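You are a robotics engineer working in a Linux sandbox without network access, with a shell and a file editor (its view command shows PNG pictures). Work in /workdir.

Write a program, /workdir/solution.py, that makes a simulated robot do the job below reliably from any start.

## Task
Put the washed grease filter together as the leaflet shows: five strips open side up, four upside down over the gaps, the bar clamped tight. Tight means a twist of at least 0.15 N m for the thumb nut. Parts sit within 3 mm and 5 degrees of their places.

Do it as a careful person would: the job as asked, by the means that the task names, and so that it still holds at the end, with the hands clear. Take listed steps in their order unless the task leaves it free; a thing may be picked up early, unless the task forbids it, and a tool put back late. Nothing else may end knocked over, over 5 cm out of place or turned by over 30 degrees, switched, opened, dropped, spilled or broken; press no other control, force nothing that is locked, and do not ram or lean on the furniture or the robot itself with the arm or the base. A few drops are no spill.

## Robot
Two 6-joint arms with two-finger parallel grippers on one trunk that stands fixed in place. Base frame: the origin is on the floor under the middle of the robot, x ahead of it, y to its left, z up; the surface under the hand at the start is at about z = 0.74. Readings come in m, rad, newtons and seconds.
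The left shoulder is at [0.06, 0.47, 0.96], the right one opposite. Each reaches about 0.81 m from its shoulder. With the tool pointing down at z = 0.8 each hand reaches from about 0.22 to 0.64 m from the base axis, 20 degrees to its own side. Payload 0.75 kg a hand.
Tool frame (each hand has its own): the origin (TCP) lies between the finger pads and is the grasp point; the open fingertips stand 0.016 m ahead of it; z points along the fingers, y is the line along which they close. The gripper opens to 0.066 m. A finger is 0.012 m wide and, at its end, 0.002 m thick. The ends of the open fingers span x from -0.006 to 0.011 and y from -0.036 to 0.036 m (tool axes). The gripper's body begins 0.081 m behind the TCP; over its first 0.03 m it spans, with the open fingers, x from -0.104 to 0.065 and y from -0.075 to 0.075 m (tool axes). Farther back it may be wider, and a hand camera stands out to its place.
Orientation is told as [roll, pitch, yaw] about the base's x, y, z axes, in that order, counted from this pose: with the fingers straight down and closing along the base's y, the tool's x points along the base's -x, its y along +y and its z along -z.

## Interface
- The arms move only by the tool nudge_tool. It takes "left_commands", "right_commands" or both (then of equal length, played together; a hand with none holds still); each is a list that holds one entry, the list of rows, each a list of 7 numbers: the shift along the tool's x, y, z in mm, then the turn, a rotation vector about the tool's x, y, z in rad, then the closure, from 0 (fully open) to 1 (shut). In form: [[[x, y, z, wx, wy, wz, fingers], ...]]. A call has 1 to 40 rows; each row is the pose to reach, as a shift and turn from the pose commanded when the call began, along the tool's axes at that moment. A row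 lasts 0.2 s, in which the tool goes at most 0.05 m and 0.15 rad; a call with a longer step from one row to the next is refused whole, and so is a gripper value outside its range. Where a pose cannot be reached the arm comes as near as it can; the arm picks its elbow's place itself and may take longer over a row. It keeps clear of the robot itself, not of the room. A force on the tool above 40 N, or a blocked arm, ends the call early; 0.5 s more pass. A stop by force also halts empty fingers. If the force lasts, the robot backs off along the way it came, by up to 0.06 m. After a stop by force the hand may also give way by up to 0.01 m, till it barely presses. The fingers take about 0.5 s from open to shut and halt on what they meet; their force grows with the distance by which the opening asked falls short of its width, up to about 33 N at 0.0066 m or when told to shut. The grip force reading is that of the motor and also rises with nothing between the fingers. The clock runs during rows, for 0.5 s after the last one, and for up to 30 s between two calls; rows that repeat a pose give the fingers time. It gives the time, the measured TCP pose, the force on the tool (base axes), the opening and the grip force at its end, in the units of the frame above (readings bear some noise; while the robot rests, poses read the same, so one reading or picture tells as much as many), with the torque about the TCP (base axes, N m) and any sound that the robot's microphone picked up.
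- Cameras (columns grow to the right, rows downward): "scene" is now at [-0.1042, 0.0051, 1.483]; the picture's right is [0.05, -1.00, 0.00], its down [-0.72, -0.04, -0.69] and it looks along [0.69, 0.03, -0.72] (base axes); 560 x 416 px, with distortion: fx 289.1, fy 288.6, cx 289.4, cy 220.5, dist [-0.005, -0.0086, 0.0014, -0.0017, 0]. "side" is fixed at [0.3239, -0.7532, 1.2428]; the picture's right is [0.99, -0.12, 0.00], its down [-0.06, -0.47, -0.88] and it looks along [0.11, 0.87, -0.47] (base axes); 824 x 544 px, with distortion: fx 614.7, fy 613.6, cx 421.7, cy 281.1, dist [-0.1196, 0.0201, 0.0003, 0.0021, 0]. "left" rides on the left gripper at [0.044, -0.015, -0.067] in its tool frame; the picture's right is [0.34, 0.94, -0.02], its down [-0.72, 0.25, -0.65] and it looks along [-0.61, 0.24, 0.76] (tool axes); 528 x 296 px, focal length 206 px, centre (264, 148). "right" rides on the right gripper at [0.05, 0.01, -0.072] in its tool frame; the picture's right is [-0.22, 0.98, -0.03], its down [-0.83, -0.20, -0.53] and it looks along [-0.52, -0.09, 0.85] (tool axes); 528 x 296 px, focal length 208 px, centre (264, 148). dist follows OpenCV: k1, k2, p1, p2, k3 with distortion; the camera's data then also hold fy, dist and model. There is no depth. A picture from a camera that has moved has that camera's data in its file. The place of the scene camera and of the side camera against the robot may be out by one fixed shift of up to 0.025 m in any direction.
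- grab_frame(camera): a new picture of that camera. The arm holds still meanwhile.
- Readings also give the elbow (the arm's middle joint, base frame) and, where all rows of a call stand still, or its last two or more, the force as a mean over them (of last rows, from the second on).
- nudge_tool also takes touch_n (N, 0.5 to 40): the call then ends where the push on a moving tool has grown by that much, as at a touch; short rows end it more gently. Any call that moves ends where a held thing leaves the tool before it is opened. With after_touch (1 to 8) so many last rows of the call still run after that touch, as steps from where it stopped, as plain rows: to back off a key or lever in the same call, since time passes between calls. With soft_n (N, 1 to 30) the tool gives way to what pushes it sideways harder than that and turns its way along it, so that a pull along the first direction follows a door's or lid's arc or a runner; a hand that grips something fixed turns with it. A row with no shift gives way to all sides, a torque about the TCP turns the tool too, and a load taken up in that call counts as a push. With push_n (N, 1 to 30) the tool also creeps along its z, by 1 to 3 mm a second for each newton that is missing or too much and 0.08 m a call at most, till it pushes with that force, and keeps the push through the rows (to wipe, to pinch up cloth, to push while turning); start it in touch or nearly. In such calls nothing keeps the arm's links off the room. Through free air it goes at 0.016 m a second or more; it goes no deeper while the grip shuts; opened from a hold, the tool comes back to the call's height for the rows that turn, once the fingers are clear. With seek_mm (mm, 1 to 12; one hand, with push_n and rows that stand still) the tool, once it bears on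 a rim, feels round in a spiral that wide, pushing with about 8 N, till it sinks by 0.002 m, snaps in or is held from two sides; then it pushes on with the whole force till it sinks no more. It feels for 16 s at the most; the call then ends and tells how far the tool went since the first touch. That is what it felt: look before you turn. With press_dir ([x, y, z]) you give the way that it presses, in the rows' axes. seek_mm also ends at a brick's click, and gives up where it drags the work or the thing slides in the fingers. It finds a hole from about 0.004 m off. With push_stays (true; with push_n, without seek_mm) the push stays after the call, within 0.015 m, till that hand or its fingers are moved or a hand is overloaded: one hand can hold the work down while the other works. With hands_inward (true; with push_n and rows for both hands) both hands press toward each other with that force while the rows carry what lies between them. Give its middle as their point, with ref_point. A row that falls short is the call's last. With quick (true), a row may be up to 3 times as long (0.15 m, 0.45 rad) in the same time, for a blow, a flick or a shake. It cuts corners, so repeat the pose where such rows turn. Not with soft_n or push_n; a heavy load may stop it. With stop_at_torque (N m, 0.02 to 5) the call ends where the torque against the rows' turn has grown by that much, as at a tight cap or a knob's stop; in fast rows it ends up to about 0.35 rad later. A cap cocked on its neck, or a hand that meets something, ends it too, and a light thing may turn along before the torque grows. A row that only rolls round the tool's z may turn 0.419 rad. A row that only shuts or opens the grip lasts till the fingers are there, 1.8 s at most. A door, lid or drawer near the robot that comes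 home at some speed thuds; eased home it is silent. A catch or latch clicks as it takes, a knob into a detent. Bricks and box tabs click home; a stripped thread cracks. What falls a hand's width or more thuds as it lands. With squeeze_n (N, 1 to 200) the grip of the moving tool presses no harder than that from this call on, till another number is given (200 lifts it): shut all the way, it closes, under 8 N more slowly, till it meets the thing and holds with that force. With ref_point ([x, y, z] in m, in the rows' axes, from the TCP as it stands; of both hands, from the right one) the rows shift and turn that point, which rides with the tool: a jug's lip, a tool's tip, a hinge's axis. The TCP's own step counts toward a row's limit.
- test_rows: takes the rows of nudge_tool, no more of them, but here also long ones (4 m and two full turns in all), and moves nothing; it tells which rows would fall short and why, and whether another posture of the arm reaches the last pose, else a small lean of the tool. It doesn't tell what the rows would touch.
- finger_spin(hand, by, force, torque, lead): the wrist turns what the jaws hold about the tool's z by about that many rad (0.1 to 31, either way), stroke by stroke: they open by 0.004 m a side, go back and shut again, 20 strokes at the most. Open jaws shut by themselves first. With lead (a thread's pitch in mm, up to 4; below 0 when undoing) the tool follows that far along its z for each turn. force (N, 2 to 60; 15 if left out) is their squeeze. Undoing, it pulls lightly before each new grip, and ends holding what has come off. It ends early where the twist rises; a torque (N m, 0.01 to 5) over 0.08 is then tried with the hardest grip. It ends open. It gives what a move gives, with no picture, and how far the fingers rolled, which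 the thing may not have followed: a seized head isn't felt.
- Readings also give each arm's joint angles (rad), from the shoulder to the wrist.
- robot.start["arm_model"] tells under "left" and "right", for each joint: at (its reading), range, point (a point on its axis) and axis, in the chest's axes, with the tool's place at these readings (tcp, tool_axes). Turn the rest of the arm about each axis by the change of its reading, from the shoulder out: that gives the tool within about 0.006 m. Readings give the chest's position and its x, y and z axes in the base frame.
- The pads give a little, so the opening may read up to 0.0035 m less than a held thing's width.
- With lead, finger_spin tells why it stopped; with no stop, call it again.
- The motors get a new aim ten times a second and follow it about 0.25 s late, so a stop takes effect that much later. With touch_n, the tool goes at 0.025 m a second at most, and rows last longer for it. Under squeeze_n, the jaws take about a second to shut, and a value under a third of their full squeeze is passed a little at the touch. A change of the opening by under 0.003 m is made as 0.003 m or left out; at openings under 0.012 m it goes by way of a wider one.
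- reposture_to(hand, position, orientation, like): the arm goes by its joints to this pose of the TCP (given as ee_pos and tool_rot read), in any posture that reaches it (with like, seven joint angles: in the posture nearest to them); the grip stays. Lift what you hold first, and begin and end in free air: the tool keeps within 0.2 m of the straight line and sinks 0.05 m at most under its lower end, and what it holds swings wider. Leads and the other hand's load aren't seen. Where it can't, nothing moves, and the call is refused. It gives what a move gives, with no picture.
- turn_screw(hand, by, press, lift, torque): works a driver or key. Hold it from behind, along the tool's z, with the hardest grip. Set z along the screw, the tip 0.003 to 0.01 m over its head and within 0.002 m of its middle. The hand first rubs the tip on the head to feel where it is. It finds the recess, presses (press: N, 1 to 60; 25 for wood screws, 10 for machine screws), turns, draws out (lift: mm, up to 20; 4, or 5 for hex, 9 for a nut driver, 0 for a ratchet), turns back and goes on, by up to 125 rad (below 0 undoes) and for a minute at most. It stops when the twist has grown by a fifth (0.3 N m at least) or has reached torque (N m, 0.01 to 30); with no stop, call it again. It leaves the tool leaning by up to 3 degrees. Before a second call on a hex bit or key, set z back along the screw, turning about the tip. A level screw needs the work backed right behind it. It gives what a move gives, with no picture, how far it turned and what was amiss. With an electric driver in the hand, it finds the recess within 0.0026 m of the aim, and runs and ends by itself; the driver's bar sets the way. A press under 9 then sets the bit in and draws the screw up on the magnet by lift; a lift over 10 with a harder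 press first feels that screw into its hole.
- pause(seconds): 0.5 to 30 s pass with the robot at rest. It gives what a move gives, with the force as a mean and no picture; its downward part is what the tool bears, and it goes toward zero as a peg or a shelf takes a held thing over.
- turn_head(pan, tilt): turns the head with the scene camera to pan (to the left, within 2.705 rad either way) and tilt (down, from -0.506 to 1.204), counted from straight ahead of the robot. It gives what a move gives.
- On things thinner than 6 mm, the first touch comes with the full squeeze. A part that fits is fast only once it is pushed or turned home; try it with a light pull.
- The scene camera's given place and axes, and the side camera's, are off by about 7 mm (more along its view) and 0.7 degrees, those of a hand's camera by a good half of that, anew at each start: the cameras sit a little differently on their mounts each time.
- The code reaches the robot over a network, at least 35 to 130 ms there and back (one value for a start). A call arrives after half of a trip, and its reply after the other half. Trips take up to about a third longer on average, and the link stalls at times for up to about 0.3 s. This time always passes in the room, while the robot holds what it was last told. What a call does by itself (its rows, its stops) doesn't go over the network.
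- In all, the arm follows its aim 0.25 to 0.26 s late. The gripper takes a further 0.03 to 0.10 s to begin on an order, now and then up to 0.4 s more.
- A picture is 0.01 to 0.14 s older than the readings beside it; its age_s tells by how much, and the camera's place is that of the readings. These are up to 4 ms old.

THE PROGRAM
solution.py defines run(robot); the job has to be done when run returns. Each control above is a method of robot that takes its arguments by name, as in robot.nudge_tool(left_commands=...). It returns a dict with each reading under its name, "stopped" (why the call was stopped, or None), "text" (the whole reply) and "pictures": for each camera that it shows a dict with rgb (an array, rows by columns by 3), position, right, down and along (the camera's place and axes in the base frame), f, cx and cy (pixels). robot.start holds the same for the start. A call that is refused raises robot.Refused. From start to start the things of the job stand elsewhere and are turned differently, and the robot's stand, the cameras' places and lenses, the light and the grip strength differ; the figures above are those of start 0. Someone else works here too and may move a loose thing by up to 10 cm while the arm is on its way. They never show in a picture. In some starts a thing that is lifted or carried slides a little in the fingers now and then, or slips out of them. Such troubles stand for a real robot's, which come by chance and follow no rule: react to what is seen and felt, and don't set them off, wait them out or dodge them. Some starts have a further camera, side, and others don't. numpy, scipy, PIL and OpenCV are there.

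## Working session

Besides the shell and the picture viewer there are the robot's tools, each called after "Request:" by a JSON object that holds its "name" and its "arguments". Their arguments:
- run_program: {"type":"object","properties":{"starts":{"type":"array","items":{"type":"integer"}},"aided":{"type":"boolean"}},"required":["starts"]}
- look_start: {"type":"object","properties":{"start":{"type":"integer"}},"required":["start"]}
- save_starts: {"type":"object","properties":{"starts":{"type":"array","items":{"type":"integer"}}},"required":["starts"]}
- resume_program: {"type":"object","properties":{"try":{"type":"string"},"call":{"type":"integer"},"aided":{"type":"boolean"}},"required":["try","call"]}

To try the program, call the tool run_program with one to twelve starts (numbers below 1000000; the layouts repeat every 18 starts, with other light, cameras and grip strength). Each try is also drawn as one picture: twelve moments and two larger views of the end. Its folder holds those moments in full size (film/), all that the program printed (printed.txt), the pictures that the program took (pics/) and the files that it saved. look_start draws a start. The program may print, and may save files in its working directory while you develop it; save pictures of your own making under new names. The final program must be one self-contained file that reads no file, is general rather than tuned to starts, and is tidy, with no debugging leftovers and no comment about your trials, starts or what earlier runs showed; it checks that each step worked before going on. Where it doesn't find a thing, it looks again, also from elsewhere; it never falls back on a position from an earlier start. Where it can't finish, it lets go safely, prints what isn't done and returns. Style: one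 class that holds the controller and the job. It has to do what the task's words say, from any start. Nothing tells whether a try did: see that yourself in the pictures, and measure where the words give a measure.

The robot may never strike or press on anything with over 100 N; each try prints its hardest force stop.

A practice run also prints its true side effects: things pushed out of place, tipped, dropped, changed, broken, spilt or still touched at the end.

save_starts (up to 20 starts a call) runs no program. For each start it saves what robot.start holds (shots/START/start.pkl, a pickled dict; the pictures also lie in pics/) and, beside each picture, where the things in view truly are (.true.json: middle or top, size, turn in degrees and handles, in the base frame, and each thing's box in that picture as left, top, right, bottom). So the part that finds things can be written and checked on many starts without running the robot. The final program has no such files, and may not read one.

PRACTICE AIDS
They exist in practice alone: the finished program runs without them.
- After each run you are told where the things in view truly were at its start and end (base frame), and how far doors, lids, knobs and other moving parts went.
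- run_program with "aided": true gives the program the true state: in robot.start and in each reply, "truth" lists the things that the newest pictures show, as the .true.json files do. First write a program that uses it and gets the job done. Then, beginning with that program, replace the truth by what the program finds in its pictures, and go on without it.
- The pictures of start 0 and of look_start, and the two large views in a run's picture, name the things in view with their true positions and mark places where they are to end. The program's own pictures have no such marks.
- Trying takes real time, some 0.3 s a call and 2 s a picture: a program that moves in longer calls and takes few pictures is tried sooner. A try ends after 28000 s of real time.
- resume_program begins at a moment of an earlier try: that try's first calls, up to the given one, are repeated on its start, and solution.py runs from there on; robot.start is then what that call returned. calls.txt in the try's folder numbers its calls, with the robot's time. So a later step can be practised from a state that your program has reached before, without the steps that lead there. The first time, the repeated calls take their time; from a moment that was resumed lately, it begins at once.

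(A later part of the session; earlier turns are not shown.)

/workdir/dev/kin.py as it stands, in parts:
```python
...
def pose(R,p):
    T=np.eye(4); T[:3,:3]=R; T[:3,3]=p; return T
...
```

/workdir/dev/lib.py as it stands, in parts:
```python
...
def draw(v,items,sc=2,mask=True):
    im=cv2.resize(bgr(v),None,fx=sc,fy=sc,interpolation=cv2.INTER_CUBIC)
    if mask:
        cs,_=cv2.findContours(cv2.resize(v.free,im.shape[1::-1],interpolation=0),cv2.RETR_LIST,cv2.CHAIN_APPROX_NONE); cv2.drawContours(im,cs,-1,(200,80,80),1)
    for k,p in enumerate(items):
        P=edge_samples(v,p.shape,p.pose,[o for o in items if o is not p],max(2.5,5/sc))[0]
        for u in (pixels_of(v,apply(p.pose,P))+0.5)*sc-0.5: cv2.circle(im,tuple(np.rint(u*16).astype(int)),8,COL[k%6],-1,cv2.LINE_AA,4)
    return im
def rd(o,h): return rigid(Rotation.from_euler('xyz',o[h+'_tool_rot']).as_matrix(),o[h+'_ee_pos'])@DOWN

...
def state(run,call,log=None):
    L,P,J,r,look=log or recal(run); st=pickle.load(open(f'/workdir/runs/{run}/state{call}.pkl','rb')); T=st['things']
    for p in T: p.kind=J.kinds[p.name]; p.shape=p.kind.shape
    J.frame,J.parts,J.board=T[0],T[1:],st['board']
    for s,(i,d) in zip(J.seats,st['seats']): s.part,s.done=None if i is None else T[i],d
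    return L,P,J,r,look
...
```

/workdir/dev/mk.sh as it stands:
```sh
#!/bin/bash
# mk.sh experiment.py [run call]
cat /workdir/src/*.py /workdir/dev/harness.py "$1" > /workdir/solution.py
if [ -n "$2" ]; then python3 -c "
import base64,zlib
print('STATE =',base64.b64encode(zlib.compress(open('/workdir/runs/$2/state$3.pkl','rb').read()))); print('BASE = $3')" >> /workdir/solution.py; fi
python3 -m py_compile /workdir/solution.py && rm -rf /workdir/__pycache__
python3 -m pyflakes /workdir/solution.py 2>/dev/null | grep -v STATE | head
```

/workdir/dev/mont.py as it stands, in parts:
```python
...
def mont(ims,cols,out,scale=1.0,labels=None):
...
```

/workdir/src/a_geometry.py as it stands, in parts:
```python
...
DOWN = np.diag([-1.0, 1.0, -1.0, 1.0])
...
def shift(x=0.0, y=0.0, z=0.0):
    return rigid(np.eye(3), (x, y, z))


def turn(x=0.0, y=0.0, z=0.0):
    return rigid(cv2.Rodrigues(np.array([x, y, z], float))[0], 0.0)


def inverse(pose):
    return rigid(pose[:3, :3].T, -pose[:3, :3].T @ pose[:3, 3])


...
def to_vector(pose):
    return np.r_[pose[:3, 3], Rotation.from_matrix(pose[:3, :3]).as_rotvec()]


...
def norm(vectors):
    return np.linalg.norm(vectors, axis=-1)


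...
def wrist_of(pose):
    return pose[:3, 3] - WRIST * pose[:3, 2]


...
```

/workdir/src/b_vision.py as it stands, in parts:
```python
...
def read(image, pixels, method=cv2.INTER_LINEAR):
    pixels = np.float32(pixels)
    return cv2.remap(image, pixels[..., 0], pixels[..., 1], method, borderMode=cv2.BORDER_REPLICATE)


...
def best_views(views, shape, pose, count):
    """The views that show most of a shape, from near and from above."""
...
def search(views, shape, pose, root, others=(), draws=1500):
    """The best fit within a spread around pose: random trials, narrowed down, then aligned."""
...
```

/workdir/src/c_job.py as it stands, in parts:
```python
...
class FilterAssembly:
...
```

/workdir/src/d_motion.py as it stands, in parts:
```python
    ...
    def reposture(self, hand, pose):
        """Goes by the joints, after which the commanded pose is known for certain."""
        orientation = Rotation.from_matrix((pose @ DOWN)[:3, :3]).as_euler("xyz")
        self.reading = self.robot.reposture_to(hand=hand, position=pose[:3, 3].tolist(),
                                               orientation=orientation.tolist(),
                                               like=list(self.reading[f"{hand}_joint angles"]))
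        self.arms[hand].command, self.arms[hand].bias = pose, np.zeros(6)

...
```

```bash
cd /workdir && grep -E "MOVE|UNSEAT|Setback" runs/017_start5/printed.txt | cut -c1-110;  grep -v -E "^ +$|seated|   [lunb] 0" runs/017_start5/printed.txt | cut -c1-125 | grep -B24 "at call 371";  grep -v -E "^ +$|seated|   [lunb] 0" runs/017_start5/printed.txt | cut -c1-125 | grep -B16 -E "at call (608|707)"
```

```text
MOVE lower strip left cost 1.5 lean -0.32 [28.  0.  4.] seat 46 call 103
MOVE lower strip left cost 1.8 lean -0.32 [ 0. 14.  4.] seat 92 call 128
MOVE frame left cost 0.2 lean 0.00 [122.  28.  20.] [0.49 0.05] call 151
MOVE lower strip left cost 0.2 lean -0.16 [0. 0. 4.] seat 0 call 169
MOVE lower strip left cost 0.8 lean 0.32 [0. 0. 4.] seat -46 call 201
MOVE lower strip left cost 3.0 lean 0.48 [ 14. -14.   4.] seat -92 call 229
MOVE upper strip right cost 0.4 lean 0.16 [14.  0.  4.] seat -69 call 256
MOVE frame right cost 0.2 lean 0.00 [-122.   28.   20.] [ 0.5  -0.12] call 281
MOVE upper strip right cost 0.0 lean 0.00 [0. 0. 4.] seat -23 call 303
MOVE upper strip right cost 0.1 lean 0.00 [0. 0. 4.] seat 23 call 328
Setback: the right arm stopped short: row 3 (row 3: joint 2 at its end (1 is at the shoulder); short by 0.01 m
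MOVE upper strip right cost 0.1 lean 0.00 [0. 0. 4.] seat 23 call 428
MOVE upper strip right cost 0.7 lean -0.32 [0. 0. 4.] seat 69 call 465
Setback: the right arm stopped short: row 3 (row 3: joint 2 at its end (1 is at the shoulder); short by 0.011 
   UNSEATED 0.89 [-0.1 -2.3 -0.2  4.7  0.2 -5.9] TRUE [ 2.   0.2 19. ]
MOVE upper strip right cost 0.2 lean -0.16 [0. 0. 4.] seat 23 call 553
MOVE upper strip right cost 0.7 lean -0.32 [0. 0. 4.] seat 69 call 577
Setback: the right arm stopped short: stopped in row 2 (right hand): the force on the tool passed its limit at
MOVE upper strip right cost 0.7 lean -0.32 [0. 0. 4.] seat 69 call 665
Setback: the frame isn't where it was
   frame 0.64 629 [ 0.1 -0.4 -0.1]
MOVE upper strip right cost 0.1 lean 0.00 [0. 0. 4.] seat 23 call 328
   found err [-3.  -1.2 -2.5] tilt 0/180 0.89
   settle 2 [ 1.1 -0.3  2. ]
   down [0.3 1.3 1.3]
   gap 28.5 of 29.5 30.3
   hold 0.86 [ -0.1  -0.3  -0.3  -5.7 -15.   -4.9] err [-1.1 -0.4 -1.8] tilt 1/179
   frame 0.70 250 [-0.2  0.   0.3]
   settle 5 [0.9 1.3 1.9 0.9 1.2 1.9]
   in [-0.1  0.7  5.1] [0.3, 0.4, 4.8]
   in [-0.3  1.3  8. ] [-11.5, -10.3, 8.0]
   hold 0.84 [ 0.4 -0.1 -0.9  2.2 88.   8.6] err [-1.2 -0.4 -1. ] tilt 5/174
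   frame 0.70 269 [-0.   0.1 -1.1]
   settle 3 [0.2 0.3 2.5 0.2 0.3 2. ]
   in [1.5 2.2 5.9] [13.7, 12.7, -2.1]
   in [0.9 2.3 8.6] [-5.8, -5.7, 7.9]
   hold 0.85 [ 0.6  0.2  1.   9.1 63.   2.7] err [ 0.2 -1.2 -2.6] tilt 4/174
   frame 0.67 255 [ 0.1 -0.2  0.8]
   settle 5 [-1.6  2.1 -1.7 -1.6  2.3 -1. ]
   in [-0.1 -0.5  4.2] [-10.5, -8.1, 1.2]
   in [ 3.1  4.5 15.5] [-10.8, -9.9, 3.5]
   hold 0.89 [-1.4  0.1 -1.  -8.4 35.1 -6.7] err [-1.3  0.2 -1.5] tilt 2/178
   frame 0.63 239 [ 0.7 -0.3  1.4]
Setback: the right arm stopped short: row 3 (row 3: joint 2 at its end (1 is at the shoulder); short by 0.01 m and 0.017 rad)
   at call 371
   settle 2 [1.1 0.5 1.8]
   down [ 0.5 -0.2  1.5]
   gap 28.5 of 29.5 30.0
   hold 0.84 [  0.9  -0.1   0.9 -14.9 -23.7  -7.4] err [-2.3 -0.9 -1.2] tilt 1/180
   frame 0.75 167 [-0.5 -0.4 -0.2]
   settle 4 [ 0.8  0.3 -0.1  0.8  0.1  0.1]
   in [0.8 0.4 5. ] [1.4, 1.7, 4.3]
   in [1.7 2.2 9.1] [3.8, 4.4, 8.3]
   hold 0.74 [   0.     0.1   -0.6    2.6 -124.4   -3.6] err [-3.2  0.1 -0.8] tilt 7/174
   frame 0.70 185 [ 0.1  0.  -1.9]
   settle 3 [ 0.4  0.4 -2.1  0.3 -0.3 -2.3]
   in [1.3 3.  5.8] [12.2, 12.4, -3.6]
   in [ 1.1  2.7 13.4] [-10.7, -11.2, 12.3]
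   hold 0.82 [ -0.1  -0.3  -0.1   4.9 -75.7   0. ] err [-2.4  0.5 -0.9] tilt 5/177
   frame 0.70 198 [ 0.1 -0.5  1.4]
Setback: the right arm stopped short: stopped in row 2 (right hand): the force on the tool passed its limit at 40 N (the read
   at call 608
--
   settle 5 [ 0.  -1.4  0.9  0.1 -1.1  0.7]
   in [1.5 0.6 4. ] [-8.6, -10.4, 3.5]
   in [2.3 1.6 9.4] [-8.6, -9.9, 9.4]
   hold 0.77 [  -0.8   -0.2   -0.1   -1.6 -122.1   -3.2] err [-2.3 -1.2 -0.5] tilt 7/175
   frame 0.70 188 [-0.4  0.1 -9.7]
   settle 5 [-0.3  2.2  2.2 -0.3  1.5  2.1]
   in [0.6 3.2 5.5] [10.9, 12.6, 1.0]
   in [ 1.6  3.5 13.3] [5.0, 6.2, 11.9]
   hold 0.74 [  0.    0.3   0.1   7.8 -73.7  -2. ] err [-1.8  1.1 -0.7] tilt 5/177
   frame 0.65 195 [ 0.7 -0.4  5.8]
   settle 5 [-51.1 -37.5 -10.6 -51.4 -41.6  -9.1]
   in [-41.9 -31.8  -0.7] [-3.7, -1.7, 12.2]
   in [-39.8 -31.1   7. ] [-6.8, -3.9, 16.3]
   hold 0.88 [ -3.    0.5  -0.3  23.  137.4   7.2] err [-15.2 -24.7  -0.7] tilt 9/170
   frame 0.35 351 [ 1.8  9.7 16.9]
Setback: the frame isn't where it was
   at call 707
```

```bash
cd /workdir && grep -v -E "^ +$|seated|   [lunb] 0" runs/017_start4/printed.txt | cut -c1-125 | grep -B7 -E "at call"; grep -v -E "^ +$|seated|   [lub] 0" runs/017_start1/printed.txt | cut -c1-125 | sed -n '/MOVE nut/,$p'
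```

```text
   frame 0.61 861 [0.7 0.4 0.2]
MOVE lower strip left cost 1.1 lean 0.00 [  0. -15.   5.] seat 96 call 180
   found err [ 4.5 -2.9  9.1] tilt 4/0 0.62
   settle 3 [-0.4  0.6  0.1]
   down [ 0.5 -0.9  1. ]
   gap 1.1 of 1.3 23.6
Setback: the left arm stopped short: stopped in row 2 (left hand): the held thing left the tool; the commanded pose is now th
   at call 190
--
   frame 0.56 287 [-0.2 -0.2 -1.3]
   settle 2 [-0.1  0.3  0.2 -0.1 -0.2  0.2]
   in [-0.4 -0.   0.2] [0.7, 0.2, 1.6]
   in [-0.  -0.1  0.7] [1.0, -0.4, 3.2]
   frame 0.60 743 [-0.2 -0.   1.7]
MOVE lower strip left cost 1.3 lean -0.16 [ 0. 15.  5.] seat -96 call 264
Setback: the left arm stopped short: row 20 (row 20: the arm would meet the robot's body; short by 0.011 m and 0.07 rad)
   at call 265
   refind [0.59 0.58 0.31 0.3  0.27 0.28 0.27]
   frame 0.59 1378 [-0.  0.  0.]
stock
MOVE lower strip left cost 1.3 lean -0.16 [ 0. 15.  5.] seat -96 call 317
Setback: the left arm stopped short: row 16 (row 16: the arm would meet the robot's body; short by 0.011 m and 0.087 rad)
   at call 318
   refind [0.58 0.58 0.3  0.3  0.29 0.27 0.26]
   frame 0.58 1094 [ 0.  -0.   0.1]
stock
MOVE lower strip right cost 3.5 lean -0.48 [-14.  15.   5.] seat -96 call 370
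Setback: a lower strip isn't where it was
   at call 372
MOVE nut right cost 0.0 lean 0.00 [0. 0. 6.] seat 126 call 615
Setback: a nut isn't where it was
   at call 617
   refind [0.58 0.58 0.43 0.38 0.37 0.24 0.3 ]
   frame 0.58 884 [-0.  -0.   0.1]
stock
   n 0.58 err [ 1.9 -0.6 -2.1] tilt 19/27
   n 0.55 err [-4.6  2.2  0.1] tilt 0/0
MOVE nut right cost 0.0 lean 0.00 [0. 0. 6.] seat 126 call 668
   found err [ 2.1 -1.  -2.2] tilt 19/27 0.58
   settle 2 [ 1.3 -0.2  0.2]
   down [ 1.1 -0.9  0.6]
   gap 23.5 of 25.1 33.1
   hold 0.60 [ 1.4  0.2 -2.9 14.6 45.3  0.4] err [-0.5  0.3 -0.4] tilt 3/7
   frame 0.73 175 [-0.6  0.2  5.3]
   settle 5 [-0.8 -0.1  0.3 -0.8 -0.1  0.2]
   in [-0.9  0.2  0.5] [1.7, 2.1, 2.8]
   in [-0.8  0.4  0.6] [-1.7, -1.5, 1.2]
   frame 0.67 337 [ 0.6  0.4 -4. ]
SCREW right call 695
   frame 0.77 251 [-0.8 -1.1  2. ]
   found err [-0.4  0.6 -0.1] tilt 0/0 0.71
   settle 2 [-0.1 -1.2 -1.5]
   down [-0.9 -1.  -2. ]
   gap 23.5 of 25.1 32.7
   frame 0.77 255 [-0.9 -0.6 -1.8]
   found err [-0.2  0.5  0.1] tilt 0/0 0.71
   settle 2 [-1.   0.1 -1.2]
   down [-0.7  1.   1.3]
   gap 24.1 of 25.1 32.9
   frame 0.77 258 [ 0.5 -0.1 -3.9]
   found err [0.3 0.4 0.3] tilt 0/0 0.71
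   settle 2 [-0.2 -0.7 -2.6]
   down [-0.4 -0.2 -0.5]
   gap 23.5 of 25.1 33.3
   frame 0.77 257 [-0.9 -0.2 -0.6]
   found err [-0.6 -0.6  0.5] tilt 0/0 0.71
   settle 3 [-0.1  0.3 -0.1]
   down [-0.1  1.2 -0.2]
   gap 24.1 of 25.1 33.2
   frame 0.78 253 [ 0.3 -0.3 -3. ]
   found err [-0.3  0.3  0.7] tilt 0/0 0.71
   settle 3 [-0.3  1.6 -0.4]
   down [0.5 1.4 0.3]
   gap 23.8 of 25.1 33.6
   frame 0.78 257 [ 0.6 -0.5 -1.7]
   found err [-0.1  0.3  0.9] tilt 0/0 0.71
   settle 2 [ 0.4 -0.4  0.9]
   down [ 0.4 -0.4  1. ]
   gap 23.5 of 25.1 33.2
   frame 0.76 256 [-0.6 -0.7 -3.3]
   found err [-0.7  0.2  0.1] tilt 0/0 0.71
   settle 2 [-0.   0.4  2. ]
   down [ 0.3 -0.1  2. ]
   gap 24.1 of 25.1 33.2
   twists [ 0.   -0.1   0.16  0.4   0.32] idle 0.12
   frame 0.66 335 [ 0.3  0.3 -5.6]
   NUT turns 5.6 proof 0.59 height 0.6 [0.15 0.11 0.15 0.1  0.14 0.11] [0.32] TRUE [ 0.2 -0.9 41. ]
MOVE nut left cost 3.1 lean 0.00 [0. 0. 6.] [0.38 0.01] call 809
   found err [-5.7  0.4  0.1] tilt 0/0 0.73
   settle 2 [-0.  -0.8  0. ]
   down [-0.3 -1.2  0.2]
   gap 24.1 of 25.1 33.1
   hold 0.72 [-0.2  0.1  0.6  1.2 -1.5 -0.1] err [-2.3  0.3  2.2] tilt 1/1
MOVE nut right cost 0.0 lean 0.00 [0. 0. 6.] seat -126 call 825
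   found err [-1.6  1.2  0.1] tilt 0/0 0.71
   settle 2 [0.2 0.7 0.6]
   down [-1.2  1.1 -0.2]
   gap 23.8 of 25.1 33.2
   hold 0.61 [-0.3  0.3  0.3  1.4 -4.1  0. ] err [-0.2  1.1 -0.2] tilt 1/1
   frame 0.60 148 [ 0.6 -3.3 -2.2]
   settle 4 [-0.1  1.   0.3 -0.1  1.   0.3]
   in [0.6 1.1 8.8] [-3.4, -2.9, 23.0]
   hold 0.63 [ 0.4 -0.1 -0.6  3.4  7.9  0.1] err [-3.8  1.4 -0.2] tilt 1/1
   frame 0.67 133 [-0.2  0.1 -0.5]
   settle 3 [ 0.2 -0.3  0.4  0.3 -0.3  0.3]
   in [3.4 0.8 8.9] [-3.1, -2.6, 21.6]
   hold 0.61 [-0.1  0.2 -0.5  2.2 36.  -0. ] err [-3.1  1.6  0. ] tilt 3/4
   frame 0.67 132 [ 0.2 -0.2  0.8]
   settle 2 [-0.2  0.6 -1.2 -0.2  0.6 -1.2]
   in [3.4 2.  9.3] [-0.9, -1.2, 22.6]
   hold 0.60 [ 0.7 -0.2  0.1 -4.8 12.9  0.3] err [-4.2  0.5  0.3] tilt 1/2
   frame 0.68 129 [-0.2  0.2  0. ]
   settle 1 [-0.5 -0.1 -0.1 -0.4 -0.1 -0. ]
   in [2.5 2.7 9.4] [-3.0, 0.3, 21.9]
   hold 0.59 [-0.2 -0.1 -0.2 -0.1  0.1  0.2] err [-2.9  1.7 -0.3] tilt 1/2
   frame 0.69 130 [ 0.1 -0.2 -1.4]
   settle 2 [-0.3  0.7 -0.9 -0.2  0.8 -0.9]
   in [2.4 1.  9.4] [-1.8, 1.2, 19.4]
Setback: the nut won't go into its place
   at call 867
   refind [0.64 0.64 0.35 0.39 0.31 0.27 0.26]
   frame 0.64 863 [ 0.   0.  -0.2]
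stock
   n 0.72 err [-0.8  0.   0.1] tilt 0/0
MOVE nut right cost 0.0 lean 0.00 [0. 0. 6.] seat -126 call 926
   found err [-0.6 -0.3  0.1] tilt 0/0 0.73
   settle 2 [0.7 0.5 2.1]
   down [0.4 0.1 1.1]
   gap 24.1 of 25.1 32.5
   hold 0.64 [ 0.1  0.2 -0.5  8.9 -3.4 -0.2] err [0.  0.1 0.6] tilt 1/0
   frame 0.58 287 [ 0.1 -0.8 -1.3]
   settle 2 [0.5 0.5 0.4 0.5 0.4 0.5]
   in [-0.3 -0.5  2.1] [-0.3, -0.9, 6.6]
   in [-0.3 -0.5  2.3] [-0.5, -1.5, 6.7]
   frame 0.60 383 [ 0.1  0.4 -3.4]
SCREW right call 951
   frame 0.66 263 [-0.1 -1.5  3.6]
   found err [-0.1  0.  -0.1] tilt 0/0 0.58
   settle 1 [ 0.1 -0.1  1.3]
   down [-0.1 -0.1  1.1]
   gap 24.1 of 25.1 33.1
   frame 0.64 262 [ 0.5 -0.6  4.1]
   found err [-0.6 -0.1  0.1] tilt 0/0 0.58
   settle 1 [0.1 0.9 0.5]
   down [-0.   1.2  1.9]
   gap 23.5 of 25.1 33.0
   frame 0.64 257 [ 0.7 -0.8  5.3]
   found err [-1.  -0.3  0.3] tilt 0/0 0.58
   settle 1 [ 0.9 -0.5  1. ]
   down [-0.4  0.1 -0.1]
   gap 24.1 of 25.1 32.9
   frame 0.62 266 [ 0.6 -0.6  4.9]
   found err [-0.4 -0.4  0.5] tilt 0/0 0.58
   settle 1 [ 0.3 -0.2  1.6]
   down [-0.   0.3  1.6]
   gap 23.8 of 25.1 32.4
   frame 0.67 259 [ 0.4 -0.9  4.6]
   found err [ 0.2 -0.6  0.7] tilt 0/0 0.58
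   settle 2 [ 0.6 -0.4 -1. ]
   down [-0.2 -0.8 -0. ]
   gap 23.8 of 25.1 33.1
   frame 0.64 270 [-0.5 -0.3  4.5]
   found err [-0.2  0.3  0.9] tilt 0/0 0.58
   settle 2 [-1.  -0.3 -1.3]
   down [-1.1 -0.2  1.3]
   gap 24.1 of 25.1 33.4
   frame 0.67 266 [ 0.  -0.2  2.2]
   found err [1.  0.3 0.1] tilt 0/0 0.58
   settle 1 [ 0.1 -0.7  0.5]
   down [-1.2 -0.3  0.4]
   gap 23.2 of 25.1 33.2
   twists [ 0.   -0.11  0.23  0.36  0.36] idle 0.13
   frame 0.69 343 [ -0.5   1.1 -10.8]
   NUT turns 5.6 proof 0.61 height -0.7 [0.11 0.04 0.12 0.14 0.14 0.2 ] [0.36] TRUE [-0.5 -0.4 41. ]
The filter is put together and both nuts are tight.

calls 1069 pics 271 real 1844 cpu 129 robot 1876
```

```bash
cd /workdir && python3 - <<'E'
import re
s=open('dev/lib.py').read()
s=s.replace("for s,(i,d) in zip(J.seats,st['seats']): s.part,s.done=None if i is None else T[i],d","for s,(i,d) in zip(J.seats,st['seats']): s.part,(s.turned,s.twist)=None if i is None else T[i],d")
s+='''
def pics(P,a,b): return [p for p in P if a<=p['i']<=b]
'''
open('dev/lib.py','w').write(s)
E
cat dev/mont.py; cat > dev/t8.py <<'E'
from lib import *
L,P,J,r,look=state('017_start1',824)
ps=pics(P,825,845); print([(p['i'],p['cam']) for p in ps])
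vs=[look(p) for p in ps[1:3]]
cv2.imwrite('../v/a.png',np.vstack([draw(v,[J.frame]+[s.part for s in J.seats if s.part],2) for v in vs]))
E
cd dev && python3 t8.py
```

```text
import sys,cv2,numpy as np
def mont(ims,cols,out,scale=1.0,labels=None):
    ims=[cv2.resize(i,None,fx=scale,fy=scale,interpolation=cv2.INTER_CUBIC if scale>1 else cv2.INTER_AREA) if scale!=1 else i.copy() for i in ims]
    h=max(i.shape[0] for i in ims); w=max(i.shape[1] for i in ims)
    rows=(len(ims)+cols-1)//cols
    o=np.zeros((rows*h,cols*w,3),np.uint8)
    for k,i in enumerate(ims):
        if i.ndim==2: i=cv2.cvtColor(i,cv2.COLOR_GRAY2BGR)
        if labels: cv2.putText(i,str(labels[k]),(4,i.shape[0]-6),0,0.5,(0,255,255),1)
        o[k//cols*h:k//cols*h+i.shape[0],k%cols*w:k%cols*w+i.shape[1]]=i
    cv2.imwrite(out,o)
if __name__=='__main__':
    mont([cv2.imread(f) for f in sys.argv[4:]],int(sys.argv[2]),sys.argv[1],float(sys.argv[3]),[f.split('/')[-1] for f in sys.argv[4:]])
[(827, 'right'), (836, 'left'), (837, 'right'), (844, 'left'), (845, 'right')]
```

View /workdir/v/a.png

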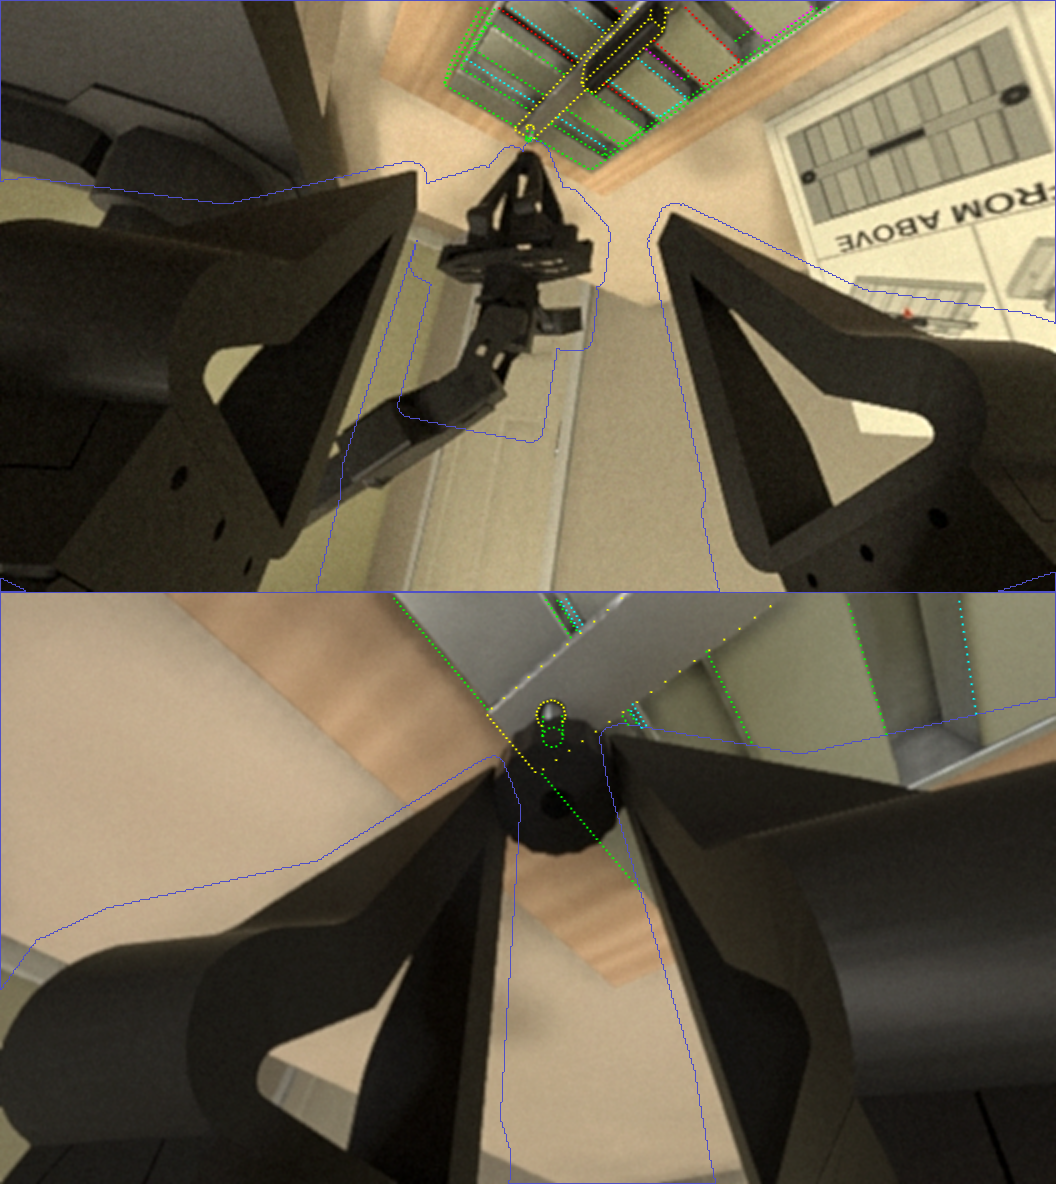

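```bash
cd /workdir && cat > dev/t8.py <<'E'
from lib import *
L,P,J,r,look=state('017_start4',179)
for i in (180,188,264,265,317,318):
    o=L[i]; T=rd(o,'left'); print(i,o['call'],o['left_ee_pos'],o['left_tool_rot'],o['left_joint angles'],wrist_of(T))
ch=J.arms['left'].chain; print(ch.points,ch.at,wrist_of(ch.tool),ch.axes)
ps=pics(P,180,183)+pics(P,371,373); print([(p['i'],p['cam']) for p in ps])
vs=[look(p) for p in ps]
part=min(J.parts,key=lambda p:norm(p.pose[:2,3]-(0.232,0.486))); print(part.pose,part.proof,J.level)
sv=[look(p) for p in pics(P,50,104)]
vs+=best_views(sv,part.shape,part.pose,4)
mont([draw(v,[part],1) for v in vs],2,'../v/a.png')
E
cd dev && python3 t8.py; grep -A14 stock ../runs/017_start4/printed.txt | grep -E "stock|   l "
```

```text
180 nudge_tool [0.4702, 0.1926, 0.9053] [-0.647, 0.026, -0.143] [0.353, 0.482, 0.0, 1.553, 0.728, 1.105, -0.12] [0.49 0.31 1.06]
188 nudge_tool [0.3727, 0.4821, 0.7889] [-0.053, 0.026, 0.262] [-0.075, 0.281, 0.0, 2.236, 0.094, 0.644, 0.11] [0.37 0.49 0.99]
264 nudge_tool [0.4644, 0.2636, 0.905] [-0.649, 0.028, -0.142] [0.202, 0.408, 0.0, 1.677, 0.723, 1.155, -0.265] [0.49 0.38 1.06]
265 nudge_tool [0.2273, 0.4791, 0.8349] [-0.007, -0.18, 1.7] [0.155, -0.244, 0.0, 2.71, -0.262, 0.737, 2.053] [0.23 0.44 1.03]
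317 nudge_tool [0.2504, 0.5534, 1.0486] [0.014, 0.038, 0.026] [-0.387, -0.48, 0.0, 2.07, -0.026, 1.583, -0.361] [0.26 0.55 1.25]
318 nudge_tool [0.2231, 0.4945, 0.8453] [0.016, -0.166, 1.564] [0.051, -0.314, 0.0, 2.714, -0.236, 0.78, 1.785] [0.23 0.46 1.04]
[[0.06 0.47 0.91]
 [0.06 0.47 0.96]
 [0.11 0.41 1.26]
 [0.24 0.26 1.28]
 [0.3  0.19 1.29]
 [0.3  0.19 1.19]] [ 0.86  0.05  1.41 -0.    1.71  0.86] [0.3  0.19 1.29] [[ 0.    0.   -1.  ]
 [ 0.76  0.65  0.  ]
 [ 0.76  0.65  0.  ]
 [-0.64  0.76 -0.11]
 [ 0.76  0.65  0.  ]
 [ 0.01 -0.02  1.  ]]
[(182, 'left'), (372, 'right')]
[[-0.18 -0.98  0.    0.24]
 [ 0.98 -0.18  0.    0.48]
 [-0.    0.    1.    0.76]
 [ 0.    0.    0.    1.  ]] 0.8342194157679528 0.7580787889625068
stock
   l 0.84 err [ 1.6  1.3 -0.1] tilt 0/0
   l 0.83 err [ 2.9  1.  -0.1] tilt 0/0
   l 0.83 err [ 4.1  2.5 -0.1] tilt 0/0
   l 0.83 err [ 1.7  1.2 -0.1] tilt 0/0
   l 0.70 err [ 3.   1.3 11.1] tilt 2/0
stock
   l 0.78 err [ 1.2 -0.6 -0.4] tilt 8/9
   l 0.69 err [ 4.9  2.  -0.1] tilt 0/0
stock
   l 0.70 err [ 4.6  2.  -0.1] tilt 0/0
stock
   l 0.69 err [-1.6 -0.7 14.3] tilt 1/180
```

View /workdir/v/a.png

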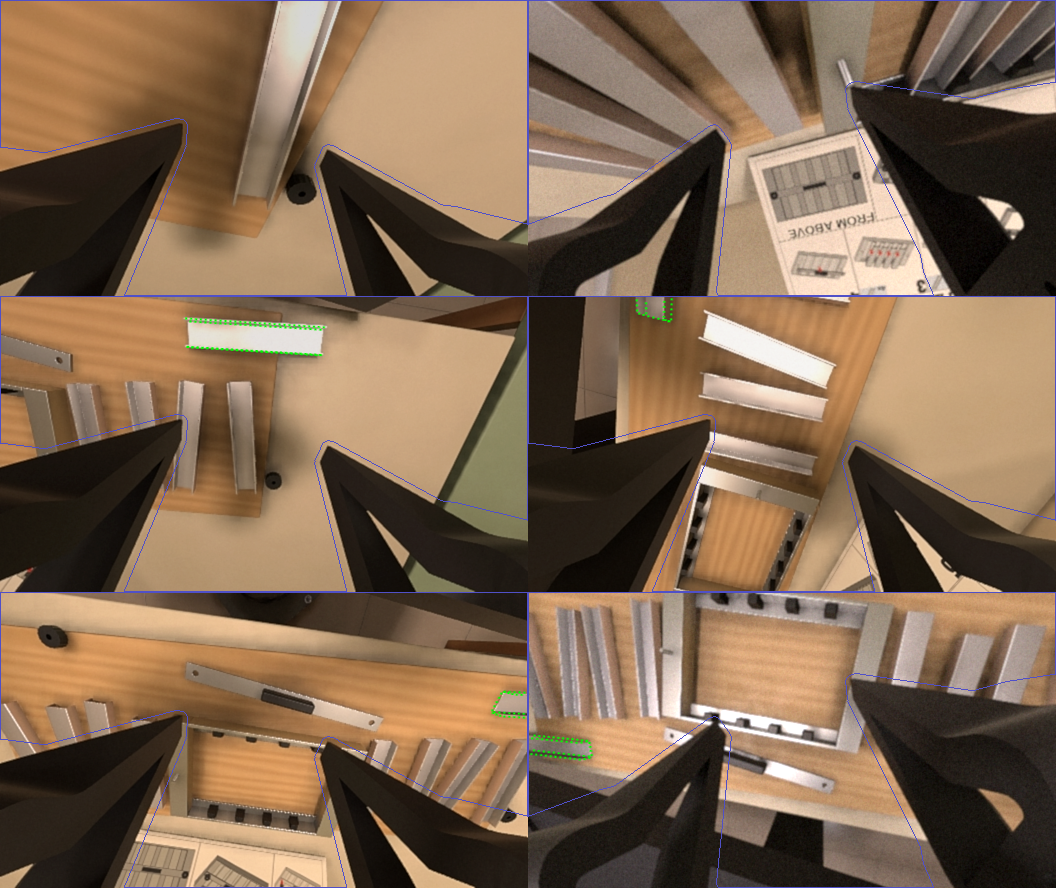

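View /workdir/runs/017_start4/film.png

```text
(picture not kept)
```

```bash
cd /workdir && export OMP_NUM_THREADS=1 && cat > dev/e4.py <<'E'
def main(r):
    J=FilterAssembly(r)
    J.reposture('right', shift(0.26,-0.55,1.05)@DOWN)
    J.reposture('left', shift(0.36,0.4,1.0)@DOWN)
    c=J.arms['left'].command; first=True
    for y in (0.68,0.58,0.47,0.3,0.1):
      for z in (0.76,0.80,0.84,0.88,0.94):
        out=[]
        for yaw in (0,1.57,-1.57,2.7):
            xs=np.arange(0.32,0.09,-0.008)
            P=[shift(0.36,y,1.0)@turn(z=yaw/2)@DOWN, shift(0.36,y,z)@turn(z=yaw)@DOWN]+[shift(x,y,z)@turn(z=yaw)@DOWN for x in xs]
            o=r.r.test_rows(left_commands=[[[*(to_vector(inverse(c)@p)*np.repeat([1000,1],3)).tolist(),0] for p in P]])
            if first: print(o['text'][:500], list(o)); first=False
            import re
            m=re.search(r'row (\d+)\W+([^;]*)',o['text'])
            out.append('%.3f %s'%(xs[int(m.group(1))-3],m.group(2)[-12:]) if m else '-')
        print(y,z,out)
E
dev/mk.sh dev/e4.py; cat > dev/t8.py <<'E'
from lib import *
L,P,J,r,look=state('017_start3',184)
ps=pics(P,185,197); print([(p['i'],p['cam']) for p in ps])
vs=[look(p) for p in ps]
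for p in ps: print([(t['centre'],t['yaw'],t['tilt']) for t in p['o']['truth'] if t['name']=='baffle strip' and t['tilt']<90])
for i in range(190,197): o=L[i]; print(i,o['call'],o['left_ee_pos'],o['left_tool_rot'],o['left_finger_gap'])
mont([draw(v,[],1) for v in vs],2,'../v/a.png')
E
cd dev && python3 t8.py
```

```text
[(187, 'left'), (195, 'left'), (196, 'right')]
[([0.535, 0.063, 0.761], 82.0, 0), ([0.541, 0.107, 0.761], 82.0, 0), ([0.527, 0.019, 0.761], -98.0, 0), ([0.613, 0.349, 0.758], 135.0, 0), ([0.519, 0.453, 0.754], 29.0, 7)]
[([0.535, 0.063, 0.761], 82.0, 0), ([0.541, 0.107, 0.761], 82.0, 0), ([0.527, 0.019, 0.761], -98.0, 0), ([0.365, -0.186, 0.806], 15.0, 0), ([0.519, 0.453, 0.754], 29.0, 7)]
[([0.535, 0.063, 0.761], 82.0, 0), ([0.541, 0.107, 0.761], 82.0, 0), ([0.527, 0.019, 0.761], -98.0, 0), ([0.365, -0.186, 0.806], 15.0, 0), ([0.519, 0.453, 0.754], 29.0, 7)]
190 nudge_tool [0.5715, 0.3166, 0.7885] [0.014, -0.438, 0.808] 0.036
191 nudge_tool [0.571, 0.3159, 0.7688] [0.017, -0.435, 0.801] 0.036
192 nudge_tool [0.571, 0.316, 0.7687] [0.017, -0.436, 0.801] 0.027
193 nudge_tool [0.4287, 0.0261, 0.823] [-0.025, -0.438, -0.595] 0.027
194 nudge_tool [0.3547, -0.1229, 0.8227] [-0.056, -0.465, -1.302] 0.027
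195 grab_frame [0.3547, -0.1229, 0.8227] [-0.056, -0.465, -1.302] 0.027
196 grab_frame [0.3547, -0.1229, 0.8227] [-0.056, -0.465, -1.302] 0.027
```

Request:
{"name": "run_program", "arguments": {"starts": [4], "aided": true}}

```text
start 4: the program ran to its end; ended at 21 s after 102 calls; force stops 0; side effects: none; picture: runs/018_start4/film.png
truly, at the start (base frame, m): filter frame middle [0.451, 0.121, 0.781], turned -85.0 degrees; baffle strip middle [0.42, 0.296, 0.766], turned 99.0 degrees; baffle strip middle [0.399, 0.371, 0.766], turned 102.0 degrees; baffle strip middle [0.385, 0.425, 0.766], turned 93.0 degrees; baffle strip middle [0.232, 0.486, 0.766], turned -169.0 degrees; baffle strip middle [0.366, 0.501, 0.766], turned 106.0 degrees; baffle strip middle [0.472, -0.056, 0.766], turned 97.0 degrees; baffle strip middle [0.461, -0.123, 0.766], turned 95.0 degrees; baffle strip middle [0.481, -0.173, 0.766], turned 98.0 degrees; baffle strip middle [0.494, -0.241, 0.766], turned 109.0 degrees; clamp bar middle [0.313, 0.126, 0.771], turned 88.0 degrees; thumb nut middle [0.422, 0.56, 0.754], turned 107.0 degrees; thumb nut middle [0.307, -0.176, 0.766], turned -25.0 degrees; filter parts board middle [0.408, 0.122, 0.752], turned -82.0 degrees
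truly, at the end (base frame, m): filter frame middle [0.451, 0.121, 0.781], turned -85.0 degrees; baffle strip middle [0.42, 0.296, 0.766], turned 99.0 degrees; baffle strip middle [0.399, 0.371, 0.766], turned 102.0 degrees; baffle strip middle [0.385, 0.425, 0.766], turned 93.0 degrees; baffle strip middle [0.232, 0.486, 0.766], turned -169.0 degrees; baffle strip middle [0.366, 0.501, 0.766], turned 106.0 degrees; baffle strip middle [0.472, -0.056, 0.766], turned 97.0 degrees; baffle strip middle [0.461, -0.123, 0.766], turned 95.0 degrees; baffle strip middle [0.481, -0.173, 0.766], turned 98.0 degrees; baffle strip middle [0.494, -0.241, 0.766], turned 109.0 degrees; clamp bar middle [0.313, 0.126, 0.771], turned 88.0 degrees; thumb nut middle [0.422, 0.56, 0.754], turned 107.0 degrees; thumb nut middle [0.307, -0.176, 0.766], turned -25.0 degrees; filter parts board middle [0.408, 0.122, 0.752], turned -82.0 degrees
every row is in reach ['stopped', 'text', 'every row is in reach', 'truth', 'pictures']
0.68 0.76 ['-', '-', "0.112 robot's body", '-']
0.68 0.8 ['-', '-', '-', '-']
0.68 0.84 ['-', '-', '-', '-']
0.68 0.88 ['-', '-', '-', '-']
0.68 0.94 ['-', '-', '-', '-']
0.58 0.76 ["0.232 robot's body", "0.248 robot's body", "0.248 robot's body", "0.224 robot's body"]
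0.58 0.8 ["0.192 robot's body", "0.224 robot's body", "0.224 robot's body", "0.216 robot's body"]
0.58 0.84 ["0.184 robot's body", "0.208 robot's body", "0.208 robot's body", "0.192 robot's body"]
0.58 0.88 ["0.160 robot's body", "0.128 robot's body", "0.120 robot's body", "0.168 robot's body"]
0.58 0.94 ['-', '-', '-', '-']
0.47 0.76 ["0.232 robot's body", "0.248 robot's body", "0.248 robot's body", "0.272 robot's body"]
0.47 0.8 ["0.224 robot's body", "0.240 robot's body", "0.240 robot's body", "0.256 robot's body"]
0.47 0.84 ["0.192 robot's body", "0.216 robot's body", "0.216 robot's body", "0.216 robot's body"]
0.47 0.88 ["0.176 robot's body", "0.200 robot's body", "0.200 robot's body", "0.184 robot's body"]
0.47 0.94 ["0.128 robot's body", "0.160 robot's body", "0.160 robot's body", "0.136 robot's body"]
0.3 0.76 ["0.232 robot's body", "0.248 robot's body", "0.248 robot's body", '0.096 he shoulder)']
0.3 0.8 ["0.192 robot's body", "0.224 robot's body", "0.224 robot's body", '0.096 he shoulder)']
0.3 0.84 ["0.184 robot's body", "0.208 robot's body", "0.208 robot's body", '0.096 he shoulder)']
0.3 0.88 ['-', '-', '-', '0.096 he shoulder)']
0.3 0.94 ['-', '-', '-', '0.096 he shoulder)']
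0.1 0.76 ["0.232 robot's body", "0.248 robot's body", "0.248 robot's body", '0.096 he shoulder)']
0.1 0.8 ["0.192 robot's body", "0.224 robot's body", "0.224 robot's body", '0.096 he shoulder)']
0.1 0.84 ["0.184 robot's body", "0.208 robot's body", "0.208 robot's body", '0.096 he shoulder)']
0.1 0.88 ['-', '-', '-', '0.096 he shoulder)']
0.1 0.94 ['-', '-', '-', '0.096 he shoulder)']
calls 3 pics 0 real 22 cpu 1 robot 4
```

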